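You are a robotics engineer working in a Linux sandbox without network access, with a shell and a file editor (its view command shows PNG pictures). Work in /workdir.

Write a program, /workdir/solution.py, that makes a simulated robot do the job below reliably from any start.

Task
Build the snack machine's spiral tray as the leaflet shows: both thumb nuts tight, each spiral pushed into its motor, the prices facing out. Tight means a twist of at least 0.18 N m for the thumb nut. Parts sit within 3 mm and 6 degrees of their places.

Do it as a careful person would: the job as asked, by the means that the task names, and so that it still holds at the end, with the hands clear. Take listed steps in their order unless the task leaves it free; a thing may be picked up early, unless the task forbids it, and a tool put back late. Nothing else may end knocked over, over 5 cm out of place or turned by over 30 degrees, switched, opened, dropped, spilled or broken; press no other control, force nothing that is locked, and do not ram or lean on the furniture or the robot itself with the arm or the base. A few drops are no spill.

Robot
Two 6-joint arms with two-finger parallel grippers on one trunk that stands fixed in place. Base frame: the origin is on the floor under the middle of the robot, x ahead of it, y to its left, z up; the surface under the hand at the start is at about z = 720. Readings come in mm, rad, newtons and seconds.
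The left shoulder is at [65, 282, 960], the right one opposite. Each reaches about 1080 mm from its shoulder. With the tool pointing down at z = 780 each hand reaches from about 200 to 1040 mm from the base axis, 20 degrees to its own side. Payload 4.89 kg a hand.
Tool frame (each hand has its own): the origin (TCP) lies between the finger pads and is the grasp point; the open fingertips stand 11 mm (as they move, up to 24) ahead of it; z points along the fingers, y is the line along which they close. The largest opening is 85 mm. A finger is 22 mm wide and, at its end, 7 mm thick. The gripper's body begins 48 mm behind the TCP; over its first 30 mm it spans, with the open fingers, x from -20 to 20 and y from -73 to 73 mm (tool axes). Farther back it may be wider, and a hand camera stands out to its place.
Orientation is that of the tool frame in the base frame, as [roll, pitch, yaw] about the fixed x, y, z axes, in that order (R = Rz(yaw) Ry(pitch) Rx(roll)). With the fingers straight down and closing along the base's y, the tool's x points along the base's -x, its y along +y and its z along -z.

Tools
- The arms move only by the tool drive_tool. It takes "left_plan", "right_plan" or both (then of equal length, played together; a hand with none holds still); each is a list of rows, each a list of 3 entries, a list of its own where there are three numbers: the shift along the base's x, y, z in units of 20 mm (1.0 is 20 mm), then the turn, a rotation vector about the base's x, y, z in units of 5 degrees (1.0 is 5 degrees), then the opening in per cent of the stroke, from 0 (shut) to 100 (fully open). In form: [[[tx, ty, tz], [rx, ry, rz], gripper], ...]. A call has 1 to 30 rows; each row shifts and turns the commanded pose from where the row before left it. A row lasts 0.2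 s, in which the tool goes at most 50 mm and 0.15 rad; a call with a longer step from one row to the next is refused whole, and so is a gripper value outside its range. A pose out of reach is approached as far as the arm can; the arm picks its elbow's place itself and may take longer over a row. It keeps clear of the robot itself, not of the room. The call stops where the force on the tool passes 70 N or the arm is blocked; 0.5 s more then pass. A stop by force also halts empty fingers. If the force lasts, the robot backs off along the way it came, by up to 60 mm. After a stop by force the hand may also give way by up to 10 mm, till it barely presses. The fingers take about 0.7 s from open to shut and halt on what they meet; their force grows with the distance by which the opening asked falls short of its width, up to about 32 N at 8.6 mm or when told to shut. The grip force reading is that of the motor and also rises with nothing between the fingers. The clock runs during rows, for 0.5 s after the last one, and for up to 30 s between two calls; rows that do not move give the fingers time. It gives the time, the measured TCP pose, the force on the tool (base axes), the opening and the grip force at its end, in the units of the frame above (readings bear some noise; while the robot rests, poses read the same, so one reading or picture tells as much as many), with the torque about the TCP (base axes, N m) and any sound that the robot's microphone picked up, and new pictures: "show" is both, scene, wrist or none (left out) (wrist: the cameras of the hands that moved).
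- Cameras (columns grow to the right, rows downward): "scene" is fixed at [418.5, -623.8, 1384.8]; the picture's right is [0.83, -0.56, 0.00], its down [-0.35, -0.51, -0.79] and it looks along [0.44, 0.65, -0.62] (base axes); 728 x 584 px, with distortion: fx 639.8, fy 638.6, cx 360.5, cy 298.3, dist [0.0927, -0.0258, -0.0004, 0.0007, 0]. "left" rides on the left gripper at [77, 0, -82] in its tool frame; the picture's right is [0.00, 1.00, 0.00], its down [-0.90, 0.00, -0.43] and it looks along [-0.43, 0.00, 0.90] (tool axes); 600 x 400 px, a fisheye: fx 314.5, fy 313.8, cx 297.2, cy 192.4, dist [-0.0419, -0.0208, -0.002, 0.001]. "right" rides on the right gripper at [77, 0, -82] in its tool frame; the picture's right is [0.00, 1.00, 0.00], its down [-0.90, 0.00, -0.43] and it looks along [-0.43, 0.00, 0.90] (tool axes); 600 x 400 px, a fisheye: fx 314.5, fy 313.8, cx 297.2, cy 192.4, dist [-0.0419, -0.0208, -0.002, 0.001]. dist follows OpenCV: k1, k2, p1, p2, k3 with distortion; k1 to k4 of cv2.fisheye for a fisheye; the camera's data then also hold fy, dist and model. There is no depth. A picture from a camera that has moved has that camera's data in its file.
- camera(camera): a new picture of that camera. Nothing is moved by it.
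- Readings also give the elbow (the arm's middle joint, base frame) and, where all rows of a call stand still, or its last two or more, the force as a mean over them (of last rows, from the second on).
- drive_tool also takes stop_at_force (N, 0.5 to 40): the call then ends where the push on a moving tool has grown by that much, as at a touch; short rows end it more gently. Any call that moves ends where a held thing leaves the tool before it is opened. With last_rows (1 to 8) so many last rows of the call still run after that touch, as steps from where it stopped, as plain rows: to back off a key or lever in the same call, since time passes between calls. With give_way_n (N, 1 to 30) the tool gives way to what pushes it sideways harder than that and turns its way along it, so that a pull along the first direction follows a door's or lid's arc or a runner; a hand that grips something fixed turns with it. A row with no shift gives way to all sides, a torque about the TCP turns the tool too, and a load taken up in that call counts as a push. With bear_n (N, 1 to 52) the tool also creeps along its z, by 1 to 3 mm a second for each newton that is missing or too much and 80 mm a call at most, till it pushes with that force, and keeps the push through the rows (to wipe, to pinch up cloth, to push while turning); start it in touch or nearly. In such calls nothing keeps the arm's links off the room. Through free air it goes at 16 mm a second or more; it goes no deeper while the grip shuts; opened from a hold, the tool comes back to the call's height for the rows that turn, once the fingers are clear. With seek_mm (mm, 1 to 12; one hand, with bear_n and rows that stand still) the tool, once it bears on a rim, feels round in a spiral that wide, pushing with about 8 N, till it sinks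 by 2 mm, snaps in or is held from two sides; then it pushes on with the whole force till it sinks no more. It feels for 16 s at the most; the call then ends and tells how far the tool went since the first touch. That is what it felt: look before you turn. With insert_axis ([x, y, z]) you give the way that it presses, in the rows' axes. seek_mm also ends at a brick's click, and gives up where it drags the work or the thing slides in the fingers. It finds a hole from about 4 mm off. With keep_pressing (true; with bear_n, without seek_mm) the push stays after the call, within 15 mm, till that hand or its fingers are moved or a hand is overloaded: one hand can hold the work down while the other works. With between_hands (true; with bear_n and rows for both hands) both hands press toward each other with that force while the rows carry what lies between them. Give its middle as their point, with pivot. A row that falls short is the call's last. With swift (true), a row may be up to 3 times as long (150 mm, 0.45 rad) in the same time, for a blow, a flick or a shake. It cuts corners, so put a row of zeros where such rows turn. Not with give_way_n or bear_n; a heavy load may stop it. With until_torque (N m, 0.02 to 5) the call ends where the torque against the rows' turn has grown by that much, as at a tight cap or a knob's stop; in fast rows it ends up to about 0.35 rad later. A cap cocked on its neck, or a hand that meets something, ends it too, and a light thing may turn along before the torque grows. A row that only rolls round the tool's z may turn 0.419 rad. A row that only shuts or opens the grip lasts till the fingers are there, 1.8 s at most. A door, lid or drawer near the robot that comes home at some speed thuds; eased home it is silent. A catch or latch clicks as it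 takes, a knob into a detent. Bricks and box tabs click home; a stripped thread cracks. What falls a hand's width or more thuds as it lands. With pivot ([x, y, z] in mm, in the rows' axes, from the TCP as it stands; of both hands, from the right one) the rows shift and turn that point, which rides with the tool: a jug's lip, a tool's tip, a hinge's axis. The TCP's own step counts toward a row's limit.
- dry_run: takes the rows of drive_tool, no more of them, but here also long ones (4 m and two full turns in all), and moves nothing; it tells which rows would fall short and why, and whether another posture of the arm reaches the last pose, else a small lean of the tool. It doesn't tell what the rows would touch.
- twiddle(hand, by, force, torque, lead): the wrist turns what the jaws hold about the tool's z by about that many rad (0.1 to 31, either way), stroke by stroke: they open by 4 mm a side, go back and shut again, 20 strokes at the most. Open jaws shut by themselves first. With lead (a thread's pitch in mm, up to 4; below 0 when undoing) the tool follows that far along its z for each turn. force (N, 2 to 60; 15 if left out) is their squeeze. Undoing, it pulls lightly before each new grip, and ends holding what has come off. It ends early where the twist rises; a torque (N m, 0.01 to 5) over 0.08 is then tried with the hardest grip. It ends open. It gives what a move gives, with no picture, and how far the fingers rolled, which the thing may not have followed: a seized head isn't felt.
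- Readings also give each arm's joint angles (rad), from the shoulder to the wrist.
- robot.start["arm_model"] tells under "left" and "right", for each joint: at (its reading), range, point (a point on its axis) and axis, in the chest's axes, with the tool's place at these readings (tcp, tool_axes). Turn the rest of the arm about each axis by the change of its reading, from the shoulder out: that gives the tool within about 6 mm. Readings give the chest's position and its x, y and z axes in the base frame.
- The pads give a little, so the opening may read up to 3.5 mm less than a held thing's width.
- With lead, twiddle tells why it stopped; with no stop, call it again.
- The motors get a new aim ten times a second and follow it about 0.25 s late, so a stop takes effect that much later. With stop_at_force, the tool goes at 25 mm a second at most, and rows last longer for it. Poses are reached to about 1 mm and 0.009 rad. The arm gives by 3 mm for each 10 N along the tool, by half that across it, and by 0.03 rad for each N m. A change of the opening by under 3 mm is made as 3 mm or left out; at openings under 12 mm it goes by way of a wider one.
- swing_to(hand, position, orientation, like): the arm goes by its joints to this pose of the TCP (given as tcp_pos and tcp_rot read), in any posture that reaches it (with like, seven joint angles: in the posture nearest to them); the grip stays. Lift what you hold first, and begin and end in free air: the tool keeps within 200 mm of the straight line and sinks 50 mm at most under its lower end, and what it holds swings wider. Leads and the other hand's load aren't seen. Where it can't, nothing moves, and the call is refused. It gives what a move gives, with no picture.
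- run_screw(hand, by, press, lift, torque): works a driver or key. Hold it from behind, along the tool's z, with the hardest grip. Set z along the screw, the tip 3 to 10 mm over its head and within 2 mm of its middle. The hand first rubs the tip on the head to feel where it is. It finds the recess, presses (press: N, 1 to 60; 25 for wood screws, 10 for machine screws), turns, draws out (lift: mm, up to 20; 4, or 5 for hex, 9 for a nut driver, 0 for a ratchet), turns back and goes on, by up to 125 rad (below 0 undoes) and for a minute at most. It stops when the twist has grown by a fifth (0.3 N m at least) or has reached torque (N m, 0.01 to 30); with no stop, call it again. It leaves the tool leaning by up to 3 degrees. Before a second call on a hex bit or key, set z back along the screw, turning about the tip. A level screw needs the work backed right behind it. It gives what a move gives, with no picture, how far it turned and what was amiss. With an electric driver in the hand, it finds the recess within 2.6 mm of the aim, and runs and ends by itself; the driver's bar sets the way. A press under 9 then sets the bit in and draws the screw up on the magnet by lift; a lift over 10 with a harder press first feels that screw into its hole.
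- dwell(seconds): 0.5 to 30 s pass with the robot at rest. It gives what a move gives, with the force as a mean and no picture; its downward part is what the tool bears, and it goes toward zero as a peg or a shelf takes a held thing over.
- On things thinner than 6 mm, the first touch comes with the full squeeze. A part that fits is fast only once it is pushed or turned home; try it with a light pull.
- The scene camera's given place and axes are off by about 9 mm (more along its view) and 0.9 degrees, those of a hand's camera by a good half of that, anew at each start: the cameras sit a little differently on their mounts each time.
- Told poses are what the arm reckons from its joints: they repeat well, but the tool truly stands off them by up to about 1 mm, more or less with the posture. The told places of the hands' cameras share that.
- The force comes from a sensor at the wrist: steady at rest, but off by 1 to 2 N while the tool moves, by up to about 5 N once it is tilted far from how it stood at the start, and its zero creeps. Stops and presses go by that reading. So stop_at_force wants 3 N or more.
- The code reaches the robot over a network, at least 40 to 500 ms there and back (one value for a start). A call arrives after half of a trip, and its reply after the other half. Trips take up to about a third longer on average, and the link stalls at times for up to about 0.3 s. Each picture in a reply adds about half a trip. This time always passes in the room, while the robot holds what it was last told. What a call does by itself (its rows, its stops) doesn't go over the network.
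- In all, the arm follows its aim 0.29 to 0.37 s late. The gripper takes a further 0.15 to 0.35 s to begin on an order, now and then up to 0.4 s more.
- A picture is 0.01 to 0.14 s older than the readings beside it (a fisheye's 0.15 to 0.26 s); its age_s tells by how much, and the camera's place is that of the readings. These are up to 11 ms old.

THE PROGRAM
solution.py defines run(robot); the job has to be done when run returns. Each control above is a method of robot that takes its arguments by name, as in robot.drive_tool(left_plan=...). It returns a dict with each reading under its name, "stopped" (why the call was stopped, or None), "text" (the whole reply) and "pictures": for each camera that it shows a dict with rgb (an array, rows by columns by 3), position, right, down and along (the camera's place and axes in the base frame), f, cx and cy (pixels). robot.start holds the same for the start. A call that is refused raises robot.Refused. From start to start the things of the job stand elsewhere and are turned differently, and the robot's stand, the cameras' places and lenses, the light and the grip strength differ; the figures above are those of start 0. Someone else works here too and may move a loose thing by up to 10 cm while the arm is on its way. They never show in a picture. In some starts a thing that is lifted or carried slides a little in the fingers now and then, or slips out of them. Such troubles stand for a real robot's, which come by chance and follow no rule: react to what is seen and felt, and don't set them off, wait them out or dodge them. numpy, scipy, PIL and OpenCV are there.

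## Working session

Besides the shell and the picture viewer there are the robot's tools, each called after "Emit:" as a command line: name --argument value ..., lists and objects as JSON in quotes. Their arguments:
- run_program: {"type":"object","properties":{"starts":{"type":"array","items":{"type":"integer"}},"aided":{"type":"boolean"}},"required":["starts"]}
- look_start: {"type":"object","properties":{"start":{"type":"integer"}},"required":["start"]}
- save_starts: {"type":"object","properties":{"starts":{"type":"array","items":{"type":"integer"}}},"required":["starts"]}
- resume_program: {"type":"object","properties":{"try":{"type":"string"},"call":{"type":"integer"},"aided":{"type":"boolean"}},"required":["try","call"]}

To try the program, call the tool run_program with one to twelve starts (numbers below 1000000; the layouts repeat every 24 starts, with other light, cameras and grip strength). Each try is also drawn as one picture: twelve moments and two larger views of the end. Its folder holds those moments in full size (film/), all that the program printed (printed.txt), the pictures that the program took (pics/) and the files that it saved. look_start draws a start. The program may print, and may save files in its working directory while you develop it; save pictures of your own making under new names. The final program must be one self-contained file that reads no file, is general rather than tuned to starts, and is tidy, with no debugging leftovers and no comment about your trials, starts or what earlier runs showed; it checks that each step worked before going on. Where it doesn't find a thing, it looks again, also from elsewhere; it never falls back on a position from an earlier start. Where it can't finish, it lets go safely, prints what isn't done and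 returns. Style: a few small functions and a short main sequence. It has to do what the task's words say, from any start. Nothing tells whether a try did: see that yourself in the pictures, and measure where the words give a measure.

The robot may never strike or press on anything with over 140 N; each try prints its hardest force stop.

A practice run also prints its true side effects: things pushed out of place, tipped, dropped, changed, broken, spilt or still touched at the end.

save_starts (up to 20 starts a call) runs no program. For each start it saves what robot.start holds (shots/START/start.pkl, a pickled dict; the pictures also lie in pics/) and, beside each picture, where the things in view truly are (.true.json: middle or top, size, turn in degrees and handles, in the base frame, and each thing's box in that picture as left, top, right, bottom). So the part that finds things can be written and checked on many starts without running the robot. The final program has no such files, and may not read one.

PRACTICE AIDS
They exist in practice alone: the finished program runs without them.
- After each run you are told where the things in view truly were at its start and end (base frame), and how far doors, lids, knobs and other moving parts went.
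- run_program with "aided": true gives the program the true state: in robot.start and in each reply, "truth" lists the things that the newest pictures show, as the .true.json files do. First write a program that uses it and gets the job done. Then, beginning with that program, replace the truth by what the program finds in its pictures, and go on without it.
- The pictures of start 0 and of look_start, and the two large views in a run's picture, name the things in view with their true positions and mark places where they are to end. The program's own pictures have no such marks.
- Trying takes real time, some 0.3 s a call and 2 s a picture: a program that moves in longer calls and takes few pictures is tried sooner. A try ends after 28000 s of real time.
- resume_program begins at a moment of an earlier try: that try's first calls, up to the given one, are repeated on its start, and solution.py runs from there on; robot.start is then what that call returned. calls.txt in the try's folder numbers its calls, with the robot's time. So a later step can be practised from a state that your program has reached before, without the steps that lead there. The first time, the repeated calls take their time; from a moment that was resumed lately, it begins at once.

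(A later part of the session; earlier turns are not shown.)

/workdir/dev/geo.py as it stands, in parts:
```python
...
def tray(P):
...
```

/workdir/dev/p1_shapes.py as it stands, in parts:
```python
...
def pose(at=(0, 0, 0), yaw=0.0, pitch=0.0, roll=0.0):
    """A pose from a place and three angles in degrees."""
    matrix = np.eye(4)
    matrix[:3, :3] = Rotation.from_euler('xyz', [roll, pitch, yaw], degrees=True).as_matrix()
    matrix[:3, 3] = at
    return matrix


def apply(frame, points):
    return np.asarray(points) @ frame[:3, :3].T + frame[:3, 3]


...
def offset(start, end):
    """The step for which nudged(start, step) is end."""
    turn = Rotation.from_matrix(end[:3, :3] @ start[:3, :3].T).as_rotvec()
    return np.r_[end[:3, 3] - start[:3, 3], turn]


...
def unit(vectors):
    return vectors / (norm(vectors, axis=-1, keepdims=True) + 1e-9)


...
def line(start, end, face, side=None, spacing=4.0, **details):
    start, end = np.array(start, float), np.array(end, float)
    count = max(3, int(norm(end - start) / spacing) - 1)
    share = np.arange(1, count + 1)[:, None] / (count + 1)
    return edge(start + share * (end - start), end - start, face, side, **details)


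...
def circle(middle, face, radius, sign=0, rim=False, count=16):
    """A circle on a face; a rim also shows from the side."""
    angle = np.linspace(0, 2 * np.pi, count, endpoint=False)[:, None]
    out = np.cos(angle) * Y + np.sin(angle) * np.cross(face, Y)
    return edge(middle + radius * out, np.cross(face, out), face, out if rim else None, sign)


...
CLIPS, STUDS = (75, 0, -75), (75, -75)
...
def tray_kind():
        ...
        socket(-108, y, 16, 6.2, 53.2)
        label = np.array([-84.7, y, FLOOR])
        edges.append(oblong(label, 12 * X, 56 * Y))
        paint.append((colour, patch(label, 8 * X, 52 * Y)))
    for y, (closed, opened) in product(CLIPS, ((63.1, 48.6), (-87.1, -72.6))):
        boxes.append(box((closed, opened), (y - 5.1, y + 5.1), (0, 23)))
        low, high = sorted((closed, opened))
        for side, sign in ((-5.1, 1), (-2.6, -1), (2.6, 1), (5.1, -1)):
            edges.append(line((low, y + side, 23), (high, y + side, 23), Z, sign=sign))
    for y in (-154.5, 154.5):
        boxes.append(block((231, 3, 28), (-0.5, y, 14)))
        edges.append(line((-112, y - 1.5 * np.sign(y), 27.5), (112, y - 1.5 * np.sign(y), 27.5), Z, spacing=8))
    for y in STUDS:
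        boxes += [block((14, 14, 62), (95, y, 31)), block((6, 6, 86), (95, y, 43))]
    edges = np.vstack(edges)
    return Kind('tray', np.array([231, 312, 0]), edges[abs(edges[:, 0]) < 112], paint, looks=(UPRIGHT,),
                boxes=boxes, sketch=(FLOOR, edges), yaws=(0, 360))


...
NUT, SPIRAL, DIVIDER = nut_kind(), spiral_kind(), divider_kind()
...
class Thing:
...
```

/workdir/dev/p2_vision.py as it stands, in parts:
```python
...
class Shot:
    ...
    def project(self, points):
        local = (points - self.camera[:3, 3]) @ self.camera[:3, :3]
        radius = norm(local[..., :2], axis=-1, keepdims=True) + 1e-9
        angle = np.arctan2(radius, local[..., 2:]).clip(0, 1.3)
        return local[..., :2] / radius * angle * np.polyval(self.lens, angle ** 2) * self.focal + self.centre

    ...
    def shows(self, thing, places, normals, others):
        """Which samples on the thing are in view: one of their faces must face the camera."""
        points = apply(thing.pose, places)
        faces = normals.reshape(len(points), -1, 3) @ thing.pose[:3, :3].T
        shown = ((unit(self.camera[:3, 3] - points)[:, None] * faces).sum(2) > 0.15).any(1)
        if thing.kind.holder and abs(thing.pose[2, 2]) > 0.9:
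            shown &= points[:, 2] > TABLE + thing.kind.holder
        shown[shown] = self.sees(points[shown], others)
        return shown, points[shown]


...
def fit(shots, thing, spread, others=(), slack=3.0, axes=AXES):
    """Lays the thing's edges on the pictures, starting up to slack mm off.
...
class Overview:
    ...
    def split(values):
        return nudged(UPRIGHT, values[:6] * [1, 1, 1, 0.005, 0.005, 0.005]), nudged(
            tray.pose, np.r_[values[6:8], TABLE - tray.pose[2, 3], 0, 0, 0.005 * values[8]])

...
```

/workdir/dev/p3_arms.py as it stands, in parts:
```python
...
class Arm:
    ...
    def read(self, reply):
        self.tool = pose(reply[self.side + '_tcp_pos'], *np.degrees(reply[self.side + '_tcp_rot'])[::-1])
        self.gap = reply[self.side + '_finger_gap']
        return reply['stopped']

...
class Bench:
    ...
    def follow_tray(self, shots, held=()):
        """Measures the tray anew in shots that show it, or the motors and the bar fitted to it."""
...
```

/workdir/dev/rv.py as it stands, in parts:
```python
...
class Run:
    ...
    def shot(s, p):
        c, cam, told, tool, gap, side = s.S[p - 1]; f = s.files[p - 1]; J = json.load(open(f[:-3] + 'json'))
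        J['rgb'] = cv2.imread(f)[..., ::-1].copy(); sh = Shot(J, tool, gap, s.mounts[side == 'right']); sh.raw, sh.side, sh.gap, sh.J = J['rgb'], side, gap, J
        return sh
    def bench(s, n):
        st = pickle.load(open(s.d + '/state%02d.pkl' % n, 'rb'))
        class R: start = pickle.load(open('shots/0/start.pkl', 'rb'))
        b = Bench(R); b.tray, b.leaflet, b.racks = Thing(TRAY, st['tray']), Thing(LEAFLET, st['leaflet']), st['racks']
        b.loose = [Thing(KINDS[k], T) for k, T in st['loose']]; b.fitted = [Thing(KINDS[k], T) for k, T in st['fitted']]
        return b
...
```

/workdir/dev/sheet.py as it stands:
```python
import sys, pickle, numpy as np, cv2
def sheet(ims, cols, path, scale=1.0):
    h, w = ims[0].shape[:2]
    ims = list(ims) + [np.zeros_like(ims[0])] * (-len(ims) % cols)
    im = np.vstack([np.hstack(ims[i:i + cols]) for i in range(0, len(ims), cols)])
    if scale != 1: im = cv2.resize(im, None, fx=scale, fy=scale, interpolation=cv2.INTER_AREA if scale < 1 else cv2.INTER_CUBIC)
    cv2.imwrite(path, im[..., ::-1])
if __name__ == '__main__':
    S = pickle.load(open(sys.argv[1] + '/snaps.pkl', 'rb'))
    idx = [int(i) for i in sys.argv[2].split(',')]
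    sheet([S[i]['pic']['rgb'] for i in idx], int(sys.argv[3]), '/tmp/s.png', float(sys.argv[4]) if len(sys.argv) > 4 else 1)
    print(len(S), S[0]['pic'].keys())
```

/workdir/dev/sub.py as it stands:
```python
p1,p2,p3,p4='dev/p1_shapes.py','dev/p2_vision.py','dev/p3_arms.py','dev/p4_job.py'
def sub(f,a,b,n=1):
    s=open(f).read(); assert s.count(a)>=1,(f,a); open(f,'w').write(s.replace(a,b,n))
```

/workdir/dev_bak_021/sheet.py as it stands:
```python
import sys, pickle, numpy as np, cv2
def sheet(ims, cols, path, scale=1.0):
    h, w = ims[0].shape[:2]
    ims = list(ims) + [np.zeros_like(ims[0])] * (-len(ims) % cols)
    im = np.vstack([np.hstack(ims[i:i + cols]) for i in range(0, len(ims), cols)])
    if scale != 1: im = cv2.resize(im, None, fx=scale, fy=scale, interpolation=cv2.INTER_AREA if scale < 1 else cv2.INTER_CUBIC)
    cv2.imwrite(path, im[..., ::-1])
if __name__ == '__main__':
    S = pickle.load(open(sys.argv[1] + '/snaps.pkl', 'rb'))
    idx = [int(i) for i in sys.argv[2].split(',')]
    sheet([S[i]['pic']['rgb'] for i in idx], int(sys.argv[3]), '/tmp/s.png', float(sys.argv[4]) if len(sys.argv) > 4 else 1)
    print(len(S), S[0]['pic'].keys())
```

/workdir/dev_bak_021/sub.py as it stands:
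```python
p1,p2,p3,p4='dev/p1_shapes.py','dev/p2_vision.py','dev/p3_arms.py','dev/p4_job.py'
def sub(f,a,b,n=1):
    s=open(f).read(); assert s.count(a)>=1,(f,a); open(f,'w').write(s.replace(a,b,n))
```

```bash
cd /workdir; for f in runs/0{16,17,18,19,20,21,22}_*/printed.txt; do n=$(grep -c " jaws gap" $f); echo "== $f lifts $n"; grep -B3 " read .*left the tool" $f | grep -v "^--" | cut -c1-125 | grep "jaws\|left the tool\|sight\|settle" ; done 2>/dev/null | cut -c1-130
```

```text
== runs/016_start0/printed.txt lifts 23
 266 c115 p38 settle [ 883.6 -304.5  806.7] err [ 0.   0.2 -0.3 -0.2 -0.2  0.2] 
 270 c117 p38 jaws gap 28.0 F [0.5 0.5 0.3] 
 272 c118 p38 read stopped in row 5 (right hand): the held thing left the tool; the commanded pose is now the measured one  
 537 c216 p70 settle [ 960.1 -353.7  797.1] err [-0.1 -0.2  0.1 -0.2 -0.2  0. ] 
 541 c218 p70 jaws gap 28.0 F [ 0.5  0.4 -0.6] 
 545 c220 p70 read stopped in row 5 (right hand): the held thing left the tool; the commanded pose is now the measured one he
 697 c266 p88 settle [ 985.  -325.6  775.7] err [ 0.2  0.1  0.3 -0.1  0.4 -0. ] 
 702 c268 p88 jaws gap 56.0 F [0.7 0.6 1.6] 
 707 c270 p88 read stopped in row 9 (right hand): the held thing left the tool; the commanded pose is now the measured one he
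== runs/017_start0/printed.txt lifts 5
== runs/018_start0/printed.txt lifts 1
== runs/019_start0/printed.txt lifts 4
== runs/020_start1/printed.txt lifts 0
== runs/020_start10/printed.txt lifts 0
== runs/020_start13/printed.txt lifts 0
== runs/020_start19/printed.txt lifts 12
 515 c180 p52 settle [ 838.7 -309.4  805.1] err [ 0.2  0.2 -0.1  0.2  0.2  0.1] 
 520 c182 p52 jaws gap 28.1 F [-0.6  0.5  0.7] 
 522 c183 p52 read stopped in row 5 (right hand): the held thing left the tool; the commanded pose is now the  
== runs/020_start4/printed.txt lifts 0
== runs/020_start9/printed.txt lifts 0
== runs/021_start1/printed.txt lifts 18
== runs/021_start10/printed.txt lifts 19
== runs/021_start13/printed.txt lifts 23
== runs/021_start19/printed.txt lifts 24
 312 c123 p38 settle [ 837.7 -138.4  804.8] err [ 0.6 -0.  -0.2 -0.  -0.2  0.1] 
 317 c125 p38 jaws gap 28.1 F [-0.1  0.4  0.8] 
 318 c126 p38 read stopped in row 5 (right hand): the held thing left the tool; the commanded pose is now the  
1328 c424 p114 settle [643.  144.9 807.9] err [-0.3 -0.   0.1  0.2  0.  -0.1] 
1333 c426 p114 jaws gap 47.6 F [-3.1 -3.2  6.1] 
1335 c427 p114 read stopped in row 3 (left hand): the held thing left the tool; the commanded pose is now the   
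== runs/021_start4/printed.txt lifts 22
== runs/021_start9/printed.txt lifts 13
== runs/022_start26/printed.txt lifts 22
== runs/022_start27/printed.txt lifts 22
== runs/022_start29/printed.txt lifts 16
 235 c105 p33 settle [ 979.4 -141.7  806. ] err [ 0.1  0.1  0.1 -0.3 -0.1  0.1] 
 239 c107 p33 jaws gap 27.9 F [ 0.3 -0.2  1.1] 
 240 c108 p33 read stopped in row 5 (right hand): the held thing left the tool; the commanded pose is now the  
 334 c155 p51 settle [ 971.8 -147.1  805.7] err [-0.5  0.3 -0.1 -0.5  0.1 -0.5] 
 338 c157 p51 jaws gap 27.9 F [-0.2  0.2  1.3] 
 343 c159 p51 read stopped in row 13 (right hand): the held thing left the tool; the commanded pose is now th heard: thud 
== runs/022_start31/printed.txt lifts 15
1214 c401 p103 settle [615.9 438.2 804. ] err [ 0.   0.  -0.5 -0.  -0.1  0.1] 
1220 c403 p103 jaws gap 49.9 F [ 1.8  0.6 -0.7] 
1221 c404 p103 read stopped in row 5 (left hand): the held thing left the tool; the commanded pose is now the   
== runs/022_start32/printed.txt lifts 21
== runs/022_start35/printed.txt lifts 12
== runs/022_start38/printed.txt lifts 23
1064 c363 p98 settle [630.  413.7 804.7] err [0.4 0.  0.6 0.1 0.  0.1] 
1069 c365 p98 jaws gap 50.0 F [-0.4  0.6 -0.3] 
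1071 c366 p98 read stopped in row 5 (left hand): the held thing left the tool; the commanded pose is now the   
1256 c468 p128 settle [730.4   8.2 804.7] err [ 0.   0.1 -0.2  0.2 -0.1  0. ] 
1261 c470 p128 jaws gap 50.0 F [0.3 0.1 0.7] 
1262 c471 p128 read stopped in row 5 (left hand): the held thing left the tool; the commanded pose is now the   
1577 c637 p174 settle [ 817.6 -104.4  789.5] err [ 0.3  0.1 -0.1 -0.  -0.3 -0.4] 
1581 c639 p174 jaws gap 4.8 F [ 0.5 -0.3  0. ] 
1586 c641 p174 read stopped in row 16 (right hand): the held thing left the tool; the commanded pose is now th heard: thud 
== runs/022_start9/printed.txt lifts 23
```

```bash
cd /workdir; ls runs/022_start38; grep -n "" runs/022_start38/calls.txt | sed -n '1,3p;615,640p' | cut -c1-220
```

```text
calls.txt
film
film.png
pics
printed.txt
shots.pkl
solution.py
state00.pkl
state01.pkl
state02.pkl
state03.pkl
state04.pkl
state05.pkl
state06.pkl
state07.pkl
state08.pkl
state09.pkl
state10.pkl
state11.pkl
state12.pkl
state13.pkl
state14.pkl
1:1 2.8 s drive_tool
2:2 4.6 s drive_tool
3:3 4.8 s camera
615:615 1531.7 s drive_tool
616:616 1532.9 s drive_tool
617:617 1534.1 s drive_tool
618:618 1535.3 s drive_tool
619:619 1539.1 s drive_tool
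620:620 1540.5 s drive_tool
621:621 1542.3 s drive_tool
622:622 1544.6 s drive_tool
623:623 1544.8 s camera
624:624 1547.5 s drive_tool
625:625 1547.6 s camera
626:626 1554.7 s drive_tool
627:627 1554.8 s camera
628:628 1560.3 s drive_tool
629:629 1560.4 s camera
630:630 1565.9 s drive_tool
631:631 1571.0 s drive_tool
632:632 1571.1 s camera
633:633 1573.0 s drive_tool
634:634 1574.2 s drive_tool
635:635 1575.4 s drive_tool
636:636 1576.6 s drive_tool
637:637 1577.8 s drive_tool
638:638 1579.8 s drive_tool
639:639 1581.2 s drive_tool
640:640 1583.0 s drive_tool
```

```bash
cd /workdir; for s in 26 9; do echo == $s; awk '/=== install divider/{p=1} /=== install blue/{p=0} p' runs/022_start$s/printed.txt | grep -v "^    " | cut -c1-200 | head -48; done
```

```text
== 26
1348 c468 p114 === install divider [-12.  75.  32.]
1358 c472 p116 examine (divider[ 635.6 -169.2  753.3] y75.2 up1.00, 0.67) moved [-0.5 -0.4 -0.2 -0.   0.  -0. ]
1358 c472 p116 plan hop 2.0 left w4 goal[-12.  75.  32.] y180 tilt 0 at [ 0.   0.  35.9] 
1367 c475 p117 divider above 0.61 [ 0.2  0.9 -0.  -0.  -0.  -0.2]
1369 c476 p117 settle [ 635.8 -168.3  809.2] err [-0.1  0.2  0.4  0.1  0.1 -0.2] 
1371 c477 p117 feel [ -0.   -0.  -20.4] left -0.2 F [-0.3  0.2  0.1] M [-5. -4.  1.] gap 12.4 
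1373 c478 p117 jaws gap 4.0 F [-0.4  0.4  0.2] 
1380 c481 p118 sight div 0.56 [-0.  -0.4 -0.  -0.   0.  -0. ]; div 0.64 [-2.6 -0.6  1.8 -0.  -1.  -0. ]; tra 0.86 [ 0.6  0.1  0.1  0.  -0.  -0.1]; tra 0.86 [ 0.6  0.1  0.1  0.  -0.  -0.1] 
1382 c483 p119 sight div 0.56 [-0.  -0.6 -0.  -0.   0.   0. ]; div 0.55 [ 1.5  0.3 -3.6 -0.   7.8  0.1]; tra 0.84 [ 0.1 -0.   0.1 -0.  -0.   0. ]; tra 0.52 [-1.2  1.5 -0.1 -0.   0.   0.9] 
1386 c485 p119 settle [707.3 195.9 814.5] err [ 0.   0.2  0.5 -0.1  0.   0. ] 
1389 c486 p119 feel [ -0.   -0.  -33.5] left 20.2 F [-1.9  0.   0.8] M [-1. 25.  1.] gap 4.0 
1392 c487 p119 read stopped in row 2 (left hand): it sank and bears again, or is held from two sides; the comm the left tool went since the first touch: [-0.7, -0.3, -14.8] 
1392 c487 p119 seek [705.6 195.6 786.7] F [-0.4  0.4  0.5] 
1406 c493 p121 tray tra 0.72 [-0.5  0.  -0.  -0.1 -0.   0. ]; tra 0.56 [-1.   0.2 -1.4  0.1 -0.1 -0.1] tray[710.  119.5 720. ] y-6.5 up1.00
1406 c493 p121 examine (divider[706.7 195.5 751.7] y173.5 up1.00, 0.81) moved [ 0.1  0.1 -0.2  0.   0.   0. ]
1406 c493 p121 === install divider [-12.   0.  32.]
1416 c497 p123 examine (divider[ 669.5 -178.2  753.4] y75.1 up1.00, 0.67) moved [-0.3 -0.5 -0.6 -0.  -0.  -0.1]
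1416 c497 p123 plan hop 2.5 left w4 goal[-12.   0.  32.] y180 tilt 0 at [-0.   0.  39.8] 
1425 c500 p124 divider above 0.62 [ 0.6  2.7 -0.   0.  -0.  -0. ]
1433 c505 p124 settle [ 670.1 -175.5  813.3] err [ 0.6  0.1  0.2  0.1  0.1 -0.1] 
1435 c506 p124 feel [ -0.   -0.  -20.2] left -0.5 F [0.2 0.5 0.1] M [-8.  4.  0.] gap 13.2 
1437 c507 p124 jaws gap 4.0 F [0.6 0.3 0. ] 
1444 c510 p125 sight div 0.58 [ 0.  -0.5  0.  -0.  -0.  -0. ]; div 0.62 [ 1.4 -0.5  3.4  0.1  7.5  0.1]; tra 0.86 [ 0.1 -0.1 -0.2 -0.  -0.  -0. ]; tra 0.48 [-2.8  0.1 -0.5  0.   0.  -0.1] 
1446 c512 p126 sight div 0.56 [ 0.  -0.6  0.  -0.  -0.   0. ]; div 0.58 [-3.4 -0.8  0.5 -0.  -3.  -0. ]; tra 0.86 [ 0.2  0.2 -0.1 -0.   0.  -0. ]; tra 0.53 [-2.4  0.4 -0.3 -0.   0.  -0. ] 
1453 c517 p126 settle [698.4 121.5 818.3] err [-0.3 -0.2  0.  -0.1 -0.  -0.2] 
1456 c518 p126 feel [ -0.  -0. -33.] left 21.1 F [ 0.   0.5 -0.4] M [-6.  0. -2.] gap 4.0 
1461 c519 p126 read stopped in row 2 (left hand): it sank and bears again, or is held from two sides; the comm the left tool went since the first touch: [-1.7, -0.8, -7.3] 
1461 c519 p126 seek [697.2 120.1 798.9] F [0.5 0.2 0.5] 
1476 c525 p128 tray tra 0.74 [-0.1  0.1 -0.1 -0.1 -0.   0. ]; tra 0.62 [-0.3  0.2 -1.   0.1 -0.  -0.1] tray[710.2 119.6 719.9] y-6.6 up1.00
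1476 c525 p128 examine (divider[705.  121.  761.4] y172.3 up0.99, 0.53) moved [ 6.7 -0.   9.5 -0.1 -6.1 -1.1]
1476 c525 p128 plan hop 1.1 left w4 goal[-12.   0.  32.] y180 tilt 1 at [-4.6 -0.3 43.1] 
1482 c527 p129 divider above 0.70 [-0.7 -1.   0.  -0.  -0.   0.8]
1489 c532 p129 settle [704.2 119.9 824.8] err [ 0.7  0.3  0.  -0.2  0.   0.1] 
1491 c533 p129 feel [ -0.  -0. -20.] left 0.5 F [ 0.3  0.2 -0.4] M [-3.  6.  1.] gap 12.8 
1493 c534 p129 jaws gap 4.0 F [ 0.5  0.6 -0.2] 
1497 c537 p130 sight div 0.60 [-0.  -0.2  0.  -0.  -0.   0. ]; div 0.65 [-1.1 -0.5  3.2  0.  -2.5 -0.1]; tra 0.86 [-0.3 -0.2 -0.2 -0.   0.   0. ]; tra 0.48 [-2.7 -0.1  0.4  0.1 -0.  -0.1] 
1499 c539 p131 sight div 0.61 [-0. -0.  0. -0.  0.  0.]; div 0.67 [-1.7 -0.2  2.4  0.  -3.5 -0. ]; tra 0.89 [ 0.4  0.2  0.   0.  -0.  -0. ]; tra 0.89 [ 0.4  0.2 -0.  -0.  -0.  -0. ] 
1507 c544 p131 settle [703.6 120.6 822.7] err [ 0.8  0.1  0.3  0.  -0.  -0.2] 
1510 c545 p131 feel [ -0.   -0.  -33.3] left 19.8 F [ 0.2  0.7 -0.2] M [-11.  12.  -1.] gap 4.0 
1513 c546 p131 read stopped in row 2 (left hand): it sank and bears again, or is held from two sides; the comm the left tool went since the first touch: [0.4, -0.3, -13.7] 
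1513 c546 p131 seek [703.6 120.4 795.8] F [ 0.3 -0.1  1.9] 
1528 c552 p133 tray tra 0.76 [-0.2  0.  -0.1 -0.1  0.   0. ]; tra 0.59 [-0.6  0.2 -1.   0.1 -0.  -0. ] tray[710.1 119.6 719.9] y-6.6 up1.00
1528 c552 p133 examine (divider[697.8 121.2 751.4] y173.6 up1.00, 0.78) moved [-0.4  0.2 -0.5  0.   0.   0.2]
1528 c552 p133 === install divider [-12. -75.  32.]
1539 c556 p135 examine (divider[ 703.2 -187.5  753.2] y75.2 up1.00, 0.68) moved [-0.2 -0.4 -0.7 -0.  -0.   0.1]
1539 c556 p135 plan hop 1.9 right w4 goal[-12. -75.  32.] y0 tilt 0 at [-0.  -0.  35.9] 
1553 c560 p136 divider above 0.66 [ 0.2 -0.7  0.   0.  -0.  -0. ]
1560 c565 p136 settle [ 703.4 -188.2  809.1] err [ 0.2  0.2 -0.2 -0.1  0.1  0.2] 
== 9
1339 c484 p119 === install divider [-12.  75.  32.]
1349 c488 p121 examine (divider[ 655.1 -109.9  753.9] y96.3 up1.00, 0.69) moved [ 0.   0.5  0.6 -0.   0.   0.1]
1349 c488 p121 plan hop 2.2 left w4 goal[-12.  75.  32.] y0 tilt 0 at [-0.   0.  35.9] 
1353 c490 p122 divider above 0.71 [-0.3  1.6  0.  -0.  -0.   0.1]
1360 c495 p122 settle [ 654.9 -108.3  809.8] err [-0.1  1.   0.1 -0.3  0.2  0. ] 
1362 c496 p122 feel [ -0.   -0.  -20.1] left -0.4 F [-0.8  0.6  0.5] M [ -8. -11.   2.] gap 13.2 
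1364 c497 p122 jaws gap 4.0 F [-0.2  0.7  0.7] 
1370 c500 p123 sight div 0.64 [-0.  -0.4 -0.  -0.   0.  -0. ]; div 0.55 [ 5.9 -0.4 -5.8  0.   9.8  0. ]; tra 0.50 [ 2.3  0.5 -0.7 -0.   0.1  0.2]; tra 0.40 [ 4.2  1.4 -0.1 -0.   0.   0.7] 
1372 c502 p124 sight div 0.69 [-0.  -0.4  0.  -0.   0.   0. ]; div 0.51 [ 9.9 -0.1 -3.6 -0.1 15.2  0.1]; tra 0.61 [-0.4 -0.2 -0.6 -0.1  0.1 -0.2]; tra 0.43 [ 2.9  7.1 -0.2 -0.   0.  -0.1] 
1376 c505 p124 settle [727.9 155.7 814.2] err [ 0.2  0.1  0.5 -0.2  0.2 -0. ] 
1379 c506 p124 feel [ -0.   -0.  -33.5] left 22.9 F [-0.6  0.4 -0.8] M [ -6. -10.   2.] gap 4.0 
1383 c507 p124 read stopped in row 2 (left hand): it sank and bears again, or is held from two sides; the comm the left tool went since the first touch: [-1.7, -0.2, -6.8] 
1383 c507 p124 seek [726.6 155.6 795.7] F [0.  0.8 0.7] 
1384 c509 p125 sight div 0.66 [-0.  -0.6 -0.  -0.   0.   0. ]; div 0.68 [ 1.5 -0.6  2.1 -0.   1.8  0. ]; tra 0.62 [-0.3  0.  -0.4 -0.1  0.1  0.1]; tra 0.42 [ 2.8  6.7 -0.4  0.   0.   0.2] 
1391 c514 p125 settle [728.  155.9 816.4] err [-0.4  0.4  0.1  0.4  0.3 -0.1] 
1394 c515 p125 feel [ -0.   -0.  -33.1] left 14.7 F [-0.1  0.7 -0.7] M [-8.  1.  1.] gap 4.0 
1412 c516 p125 read  the left tool went since the first touch: [-0.9, 1.1, -2.2] 
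1412 c516 p125 seek [727.  156.5 794.8] F [-4.7 -2.6  7.7] 
1420 c522 p127 tray tra 0.77 [-1.9 -0.6  0.   0.1 -0.  -0. ]; tra 0.37 [ 1.8  0.1 -0.1  0.  -0.  -0.2] tray[706.5 227.9 720. ] y-173.6 up1.00
1420 c522 p127 examine (divider[734.  158.7 762.2] y-174.9 up0.99, 0.45) moved [ 7.2  4.  10.3  4.9 -4.9 -1.1]
1430 c526 p129 tray tra 0.66 [ 0.4  0.3 -0.3 -0.   0.  -0. ]; tra 0.38 [ 3.6 -0.  -0.8  0.  -0.   0.6] tray[706.9 228.2 719.7] y-173.6 up1.00
1430 c526 p129 examine (divider[731.4 149.5 762.5] y-174.6 up0.97, 0.49) moved [  4.2  -5.5  10.8 -13.4  -5.   -1.5]
1430 c526 p129 plan hop 3.4 left w4 goal[-12.  75.  32.] y0 tilt 20 at [ 1.9  6.7 45.4] 
1434 c528 p130 divider above 0.73 [-1.5 -0.1  0.   0.   0.   0.7]
1438 c531 p130 settle [724.7 153.2 828. ] err [ 0.1 -0.2  0.3 -0.2  0.1 -0.1] 
1440 c532 p130 feel [ -0.   -0.  -20.3] left 4.8 F [-0.1  1.   1.9] M [-13.  11.  -3.] gap 13.6 
Trouble: something is in the way of the fingers.
1476 c557 p141 tray tra 0.64 [-0.5 -0.2  0.1  0.   0.1 -0.1]; tra 0.64 [-0.4 -0.2  0.1  0.   0.1 -0.1] tray[706.4 227.9 720.1] y-173.7 up1.00
1503 c566 p145 survey 
1503 c566 p145 === install divider [-12.  75.  32.]
1516 c570 p147 tray tra 0.74 [ 0.8  0.4 -0.4  0.   0.  -0. ]; tra 0.74 [ 0.8  0.3 -0.4  0.   0.  -0. ] tray[707.2 228.3 719.6] y-173.7 up1.00
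1516 c570 p147 examine (divider[731.6 155.4 760.9] y-173.8 up0.99, 0.67) moved [-0.5 -0.2  0.6  0.   0.  -0. ]
1516 c570 p147 plan hop 1.1 left w4 goal[-12.  75.  32.] y0 tilt 1 at [-5.9  0.7 44.6] 
1525 c573 p148 divider above 0.73 [-0.2 -0.1 -0.  -0.   0.   0.2]
1532 c578 p148 settle [731.4 155.6 826. ] err [-0.2 -0.7  0.3 -0.3 -0.  -0.1] 
1534 c579 p148 feel [ -0.   -0.  -20.3] left -0.4 F [-0.2  0.  -0.1] M [ 2. -4.  2.] gap 12.4 
1536 c580 p148 jaws gap 4.0 F [-0.2 -0.3 -0.2] 
1539 c583 p149 sight div 0.65 [-0.  -1.4  0.  -0.   0.  -0.1]; div 0.55 [-1.4 -1.1 -4.3 -0.  16.  -0.2]; tra 0.61 [-0.1 -0.2 -0.6 -0.   0.1  0.1]; tra 0.36 [ 3.   2.8 -0.5  0.  -0.   0.7] 
1542 c585 p150 sight div 0.61 [-0.  -1.2  0.  -0.   0.  -0. ]; div 0.55 [-3.  -1.2  5.1 -0.   7.3 -0. ]; tra 0.57 [ 0.1  0.3 -0.3 -0.   0.   0.1]; tra 0.35 [ 3.3  0.7 -0.1 -0.  -0.  -0.1] 
1548 c590 p150 settle [733.8 156.4 823. ] err [ 0.5 -0.2 -0.4 -0.1 -0.  -0.2] 
1551 c591 p150 feel [ -0.   -0.  -32.6] left 21.5 F [-0.9 -0.6 -0.6] M [ 3. -5. -4.] gap 4.0 
1570 c592 p150 read  the left tool went since the first touch: [-0.8, -2.0, -0.5] 
1570 c592 p150 seek [732.5 154.  795.7] F [-3.7  6.1  5.3] 
1580 c598 p152 tray tra 0.77 [-0.5 -0.6 -0.4  0.1  0.  -0. ]; tra 0.38 [ 2.8 -0.3 -0.1  0.  -0.  -0. ] tray[706.7 227.8 719.6] y-173.5 up1.00
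1580 c598 p152 examine (divider[726.6 152.7 751.6] y-173.6 up1.00, 0.69) moved [-0.6 -1.9  0.2  0.   0.  -0.1]
1580 c598 p152 === install divider [-12.   0.  32.]
1589 c602 p154 examine (divider[ 620.4 -113.9  753.4] y96.3 up1.00, 0.65) moved [ 0.1 -0.1 -0.3 -0.  -0.   0. ]
1589 c602 p154 plan hop 2.4 left w4 goal[-12.   0.  32.] y0 tilt 0 at [-0.   0.  39.9] 
```

```bash
cd /workdir; cat > /tmp/a.py <<'E'
exec(open('dev/rv.py').read())
ims=[]
for r,ps in (('022_start26',(124,126)),('022_start9',(122,124))):
    R=Run(r)
    for p in ps:
        ims.append(cv2.resize(R.shot(p).raw,None,fx=1.3,fy=1.3,interpolation=cv2.INTER_CUBIC))
sheet(ims,2,'/tmp/s.png')
E
python /tmp/a.py
```

```text
(no output)
```

View /tmp/s.png

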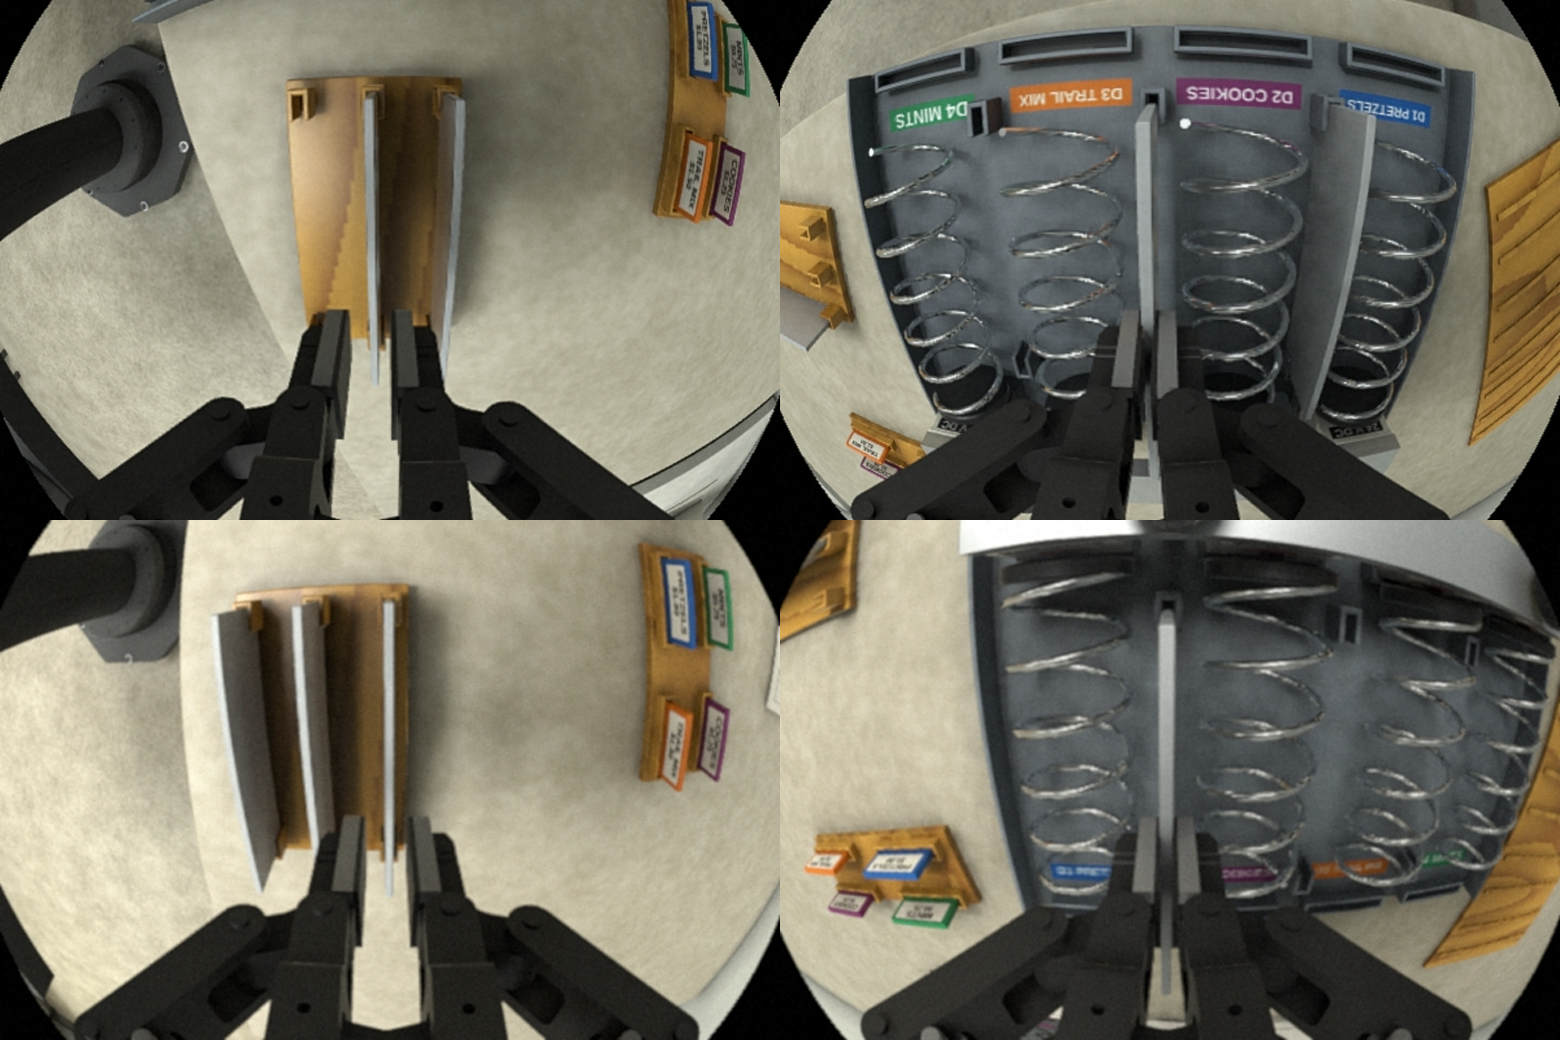

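```bash
cd /workdir; cp -r dev dev_bak_022; cat > dev/t_div.py <<'E'
exec(open('dev/rv.py').read())
import re
def vec(s): return np.array([float(x) for x in s.split()])
def cases():
    for d in sorted(glob.glob('runs/022_*')+glob.glob('runs/021_start1')+glob.glob('runs/021_start13')+glob.glob('runs/021_start4')+glob.glob('runs/021_start19')):
        L=open(d+'/printed.txt').read().split('\n'); seat=None; last=None
        for i,l in enumerate(L):
            if m:=re.search(r'=== install (\w+).*\[(.*)\]',l): seat=vec(m[2]) if m[1]=='divider' else None
            if seat is None: continue
            if m:=re.search(r'plan hop .* y(-?\d+) tilt (\d+) at \[(.*)\]',l): at=vec(m[3]); tilt=int(m[2]); n=0
            if m:=re.search(r' p(\d+) sight div',l): last=int(m[1])
            if last and (m:=re.search(r'settle \[(.*?)\] err \[(.*?)\]',l)):
                P=vec(m[1])+vec(m[2])[:3]; left=float(re.search(r'left (\S+) F',L[i+1] if 'feel' in L[i+1] else L[i+2])[1]); fin=None
                for k in (2,3,4):
                    if m2:=re.search(r'seek \[(.*?)\]',L[i+k]): fin=vec(m2[1])
                n+=1
                if n==1 and abs(at[0])<1 and tilt<2: yield d,last,seat,at,P,left,fin
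                last=None
def measure(R,p,seat,at):
    n=11+CLIPS.index(int(seat[1])); b=R.bench(n); sh=R.shot(p)
    held=pose(at[2]*Z,roll=180)
    div=Thing(DIVIDER,sh.tool@held)
    seen,share=fit([sh],div,(XS,1,.02,.001,.001,.002),axes=sh.tool[:3,:3],slack=2)
    b.loose=[]; b.follow_tray([sh],[seen])
    return b,sh,div,seen,share
if __name__=='__main__':
    XS=1.5; Rs={}
    for d,p,seat,at,P,left,fin in cases():
        R=Rs.setdefault(d,None) or Run(d); Rs[d]=R
        try: b,sh,div,seen,share=measure(R,p,seat,at)
        except Exception as e: print(d,p,'ERR',repr(e)); continue
        loc=apply(inv(b.tray.pose),seen.pose[:3,3]+P-sh.tool[:3,3])-seat
        s='%s p%d seat%4d inhand %s share %.2f | at first try %s left %.0f'%(d[5:],p,seat[1],(offset(div.pose,seen.pose)[:3]@sh.tool[:3,:3])[:2],share,loc[:2],left)
        if fin is not None: s+=' | after seek %s'%(apply(inv(b.tray.pose),seen.pose[:3,3]+fin-sh.tool[:3,3])-seat)
        print(s,'cam', 'front' if sh.tool[:3,0]@b.tray.pose[:3,0]<0 else 'rear')
E
python dev/t_div.py
```

```text
021_start1 p114 seat  75 inhand [1.56 0.1 ] share 0.64 | at first try [-1.23  0.  ] left 21 | after seek [-2.65 -0.44 -0.44] cam front
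021_start1 p121 seat   0 inhand [1.29 0.05] share 0.62 | at first try [-1.85 -0.1 ] left 6 cam front
021_start1 p128 seat -75 inhand [1.77 0.06] share 0.67 | at first try [-1.93 -0.95] left 6 cam front
021_start13 p147 seat  75 inhand [ 0.81 -0.09] share 0.63 | at first try [-1.28 -0.95] left 6 cam front
021_start13 p154 seat   0 inhand [ 0.44 -0.03] share 0.53 | at first try [-0.19 -0.65] left 6 cam front
021_start13 p161 seat -75 inhand [1.51 0.19] share 0.58 | at first try [-1.44  0.03] left 20 | after seek [-2.76 -0.34 -0.45] cam front
021_start19 p243 seat  75 inhand [ 2.02 -0.22] share 0.70 | at first try [ 1.71 -0.3 ] left 21 | after seek [ 2.87 -0.59  0.25] cam rear
021_start19 p250 seat   0 inhand [ 2.25 -0.22] share 0.70 | at first try [1.82 0.21] left 23 | after seek [ 3.9   0.38 -0.28] cam rear
021_start19 p257 seat -75 inhand [ 2.59 -0.03] share 0.64 | at first try [ 1.9  -0.22] left 11 cam rear
021_start4 p152 seat  75 inhand [ 2.08 -0.61] share 0.60 | at first try [-1.49 -0.44] left 6 cam front
021_start4 p159 seat   0 inhand [ 1.42 -0.51] share 0.59 | at first try [-1.01  0.39] left 6 cam front
021_start4 p166 seat -75 inhand [ 1.18 -0.38] share 0.59 | at first try [-1.42 -0.27] left 6 cam front
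022_start26 p119 seat  75 inhand [-1.58 -0.55] share 0.63 | at first try [1.58 0.18] left 20 | after seek [-0.05 -0.5  -1.27] cam front
022_start26 p126 seat   0 inhand [ 0.84 -0.63] share 0.59 | at first try [-1.3  -0.35] left 21 | after seek [-2.05 -1.64  7.25] cam front
022_start26 p138 seat -75 inhand [ 1.82 -0.22] share 0.64 | at first try [ 0.08 -0.44] left 8 cam front
022_start27 p142 seat  75 inhand [ 0.78 -0.31] share 0.68 | at first try [-0.81 -0.18] left 21 | after seek [-2.39 -0.4  -0.13] cam front
022_start27 p149 seat   0 inhand [ 2.89 -0.42] share 0.69 | at first try [-2.91 -0.18] left 12 cam front
022_start27 p156 seat -75 inhand [ 3.1  -0.42] share 0.64 | at first try [-3.21  0.29] left 6 cam front
022_start32 p119 seat  75 inhand [ 1.16 -0.54] share 0.63 | at first try [-1.17  0.13] left 22 | after seek [-3.35 -0.1  -0.32] cam front
022_start32 p126 seat   0 inhand [ 2.04 -0.28] share 0.67 | at first try [-2.5  -0.51] left 6 cam front
022_start32 p133 seat -75 inhand [-1.04 -0.62] share 0.64 | at first try [ 0.64 -0.63] left 5 cam front
022_start38 p155 seat  75 inhand [0.2  0.25] share 0.63 | at first try [0.05 0.06] left 6 cam front
022_start38 p162 seat   0 inhand [-0.16  0.51] share 0.63 | at first try [0.23 0.41] left 6 cam front
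022_start38 p169 seat -75 inhand [0.24 0.46] share 0.60 | at first try [ 0.19 -0.2 ] left 11 cam front
022_start9 p124 seat  75 inhand [ 0.85 -0.42] share 0.69 | at first try [ 1.62 -0.06] left 23 | after seek [ 3.1  -0.06  8.29] cam rear
022_start9 p157 seat   0 inhand [ 1.87 -0.52] share 0.68 | at first try [ 1.39 -0.76] left 23 | after seek [3.48 0.1  8.53] cam rear
022_start9 p166 seat -75 inhand [ 2.76 -0.53] share 0.70 | at first try [3.84 0.25] left 6 cam rear
```

```bash
cd /workdir; cat > /tmp/a.py <<'E'
__name__='x'
exec(open('dev/t_div.py').read())
XS=.01; ims=[]
for d,p,seat,at,P,left,fin in list(cases())[::2][:12]:
    R=Run(d); sh=R.shot(p); T=sh.tool@pose(at[2]*Z,roll=180); k=6
    im=cv2.resize(sh.raw,None,fx=k,fy=k,interpolation=cv2.INTER_CUBIC)
    im=(255*(im/255.)**.7).astype(np.uint8)
    for z,c in ((26,(255,0,255)),(-26,(0,255,0))):
        for q in (sh.project(apply(T,[(72,-2,z),(72,2,z),(72,-4,z),(72,4,z)]))+.5)*k-.5: cv2.circle(im,tuple(np.round(q).astype(int)),2,c,-1)
    im=cv2.getRectSubPix(im,(260,330),tuple((sh.project(apply(T,[(72,0,0)]))[0]+.5)*k))
    cv2.putText(im,'%s %d'%(d[5:],left),(3,14),0,.5,(255,255,0)); ims.append(im)
sheet(ims,6,'/tmp/s.png')
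E
python /tmp/a.py
```

```text
(no output)
```

View /tmp/s.png

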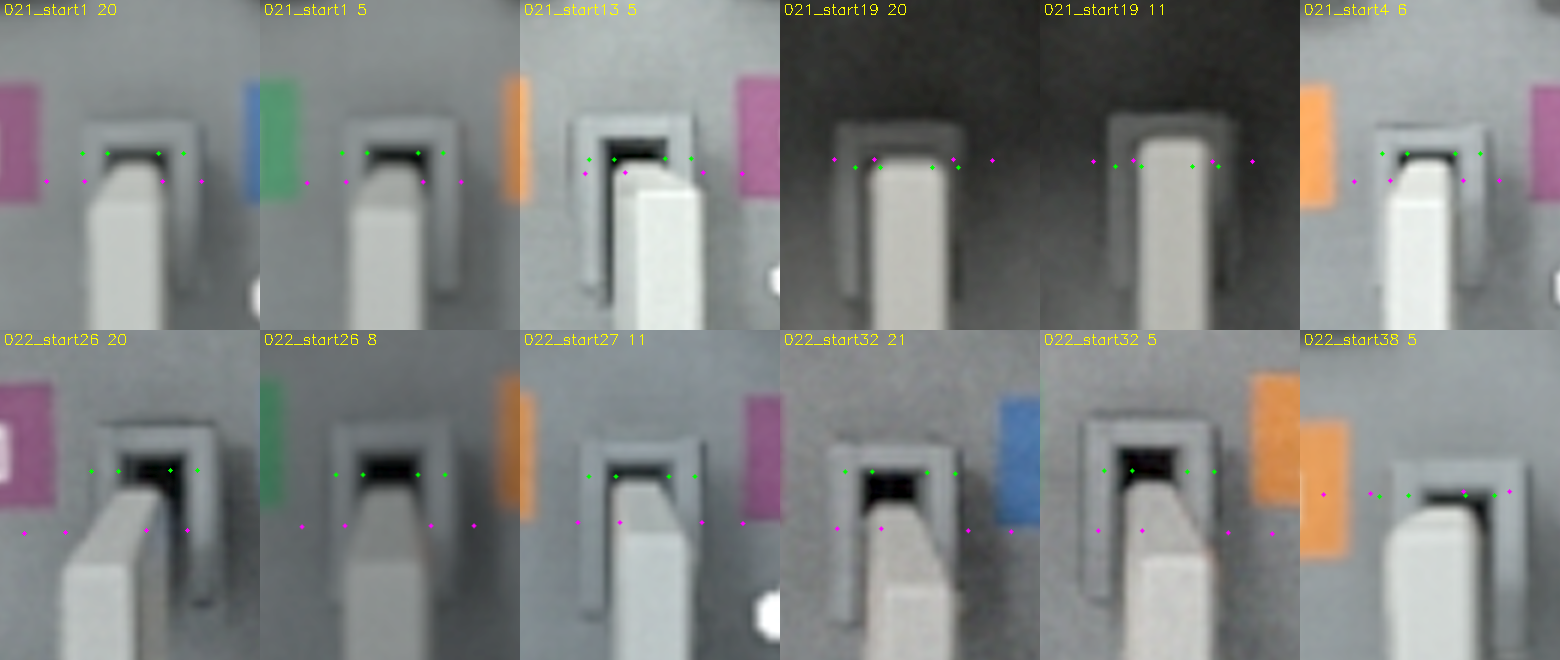

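```bash
cd /workdir; python - <<'E'
exec(open('dev/sub.py').read())
sub(p2,'''        """Which samples on the thing are in view: one of their faces must face the camera."""
        points = apply(thing.pose, places)
        faces = normals.reshape(len(points), -1, 3) @ thing.pose[:3, :3].T
        shown = ((unit(self.camera[:3, 3] - points)[:, None] * faces).sum(2) > 0.15).any(1)
''','''        """Which samples on the thing are in view: those on its outline or on faces that face the camera."""
        points = apply(thing.pose, places)
        faces = normals.reshape(len(points), -1, 3) @ thing.pose[:3, :3].T
        facing = (unit(self.camera[:3, 3] - points)[:, None] * faces).sum(2)
        shown = (facing.min(1) > 0.15) | ((facing.min(1) <= 0) & (facing.max(1) > 0))
''')
sub(p1,'''            edges.append(line((low, y + side, 23), (high, y + side, 23), Z, sign=sign))
''','''            edges.append(line((low, y + side, 23), (high, y + side, 23), Z, sign=sign))
        for x, half, sign in ((closed, 5.1, 1), (closed - 2.5 * np.sign(closed), 2.6, -1)):
            edges.append(line((x, y - half, 23), (x, y + half, 23), Z, spacing=1.2, sign=-sign * np.sign(x)))
''')
E
python dev/t_div.py
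```

```text
021_start1 p114 seat  75 inhand [-0.29  0.09] share 0.64 | at first try [ 0.63 -0.02] left 21 | after seek [-0.79 -0.46 -0.43] cam front
021_start1 p121 seat   0 inhand [-0.06  0.03] share 0.65 | at first try [-0.5  -0.13] left 6 cam front
021_start1 p128 seat -75 inhand [-0.86  0.08] share 0.66 | at first try [ 0.7 -0.9] left 6 cam front
021_start13 p147 seat  75 inhand [-1.37  0.08] share 0.68 | at first try [ 0.92 -0.74] left 6 cam front
021_start13 p154 seat   0 inhand [-0.52  0.06] share 0.70 | at first try [ 0.78 -0.56] left 6 cam front
021_start13 p161 seat -75 inhand [-1.31  0.18] share 0.71 | at first try [1.39 0.07] left 20 | after seek [ 0.07 -0.29 -0.45] cam front
021_start19 p243 seat  75 inhand [ 2.02 -0.22] share 0.70 | at first try [ 1.36 -0.07] left 21 | after seek [ 2.54 -0.36 -0.3 ] cam rear
021_start19 p250 seat   0 inhand [ 2.25 -0.22] share 0.70 | at first try [0.14 0.01] left 23 | after seek [ 2.25  0.18 -0.85] cam rear
021_start19 p257 seat -75 inhand [ 2.59 -0.03] share 0.64 | at first try [ 1.75 -0.54] left 11 cam rear
021_start4 p152 seat  75 inhand [ 0.99 -0.57] share 0.67 | at first try [-0.41 -0.41] left 6 cam front
021_start4 p159 seat   0 inhand [-0.27 -0.52] share 0.64 | at first try [0.68 0.39] left 6 cam front
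021_start4 p166 seat -75 inhand [-0.57 -0.39] share 0.66 | at first try [ 0.32 -0.27] left 6 cam front
022_start26 p119 seat  75 inhand [-1.49 -0.45] share 0.66 | at first try [1.55 0.28] left 20 | after seek [-0.09 -0.41 -1.26] cam front
022_start26 p126 seat   0 inhand [-3.24 -0.61] share 0.61 | at first try [ 2.79 -0.34] left 21 | after seek [ 2.04 -1.62  7.31] cam front
022_start26 p138 seat -75 inhand [-1.09 -0.22] share 0.65 | at first try [ 2.98 -0.43] left 8 cam front
022_start27 p142 seat  75 inhand [ 0.06 -0.33] share 0.69 | at first try [-0.08 -0.21] left 21 | after seek [-1.65 -0.42 -0.1 ] cam front
022_start27 p149 seat   0 inhand [ 0.25 -0.41] share 0.65 | at first try [-0.27 -0.15] left 12 cam front
022_start27 p156 seat -75 inhand [ 0.45 -0.51] share 0.65 | at first try [-0.55  0.23] left 6 cam front
022_start32 p119 seat  75 inhand [-0.25 -0.49] share 0.67 | at first try [0.29 0.18] left 22 | after seek [-1.89 -0.06 -0.32] cam front
022_start32 p126 seat   0 inhand [ 0.83 -0.17] share 0.72 | at first try [-1.25 -0.39] left 6 cam front
022_start32 p133 seat -75 inhand [-0.75 -0.52] share 0.69 | at first try [ 0.38 -0.5 ] left 5 cam front
022_start38 p155 seat  75 inhand [0.18 0.23] share 0.63 | at first try [0.1  0.05] left 6 cam front
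022_start38 p162 seat   0 inhand [-0.23  0.52] share 0.57 | at first try [0.32 0.41] left 6 cam front
022_start38 p169 seat -75 inhand [0.25 0.48] share 0.61 | at first try [ 0.19 -0.16] left 11 cam front
022_start9 p124 seat  75 inhand [ 0.8  -0.37] share 0.73 | at first try [ 0.7  -0.16] left 23 | after seek [ 2.2  -0.14  8.08] cam rear
022_start9 p157 seat   0 inhand [-0.34 -0.49] share 0.73 | at first try [-1.28 -0.76] left 23 | after seek [0.81 0.11 8.25] cam rear
runs/022_start9 166 ERR Trouble('the tray is not where it was')
```

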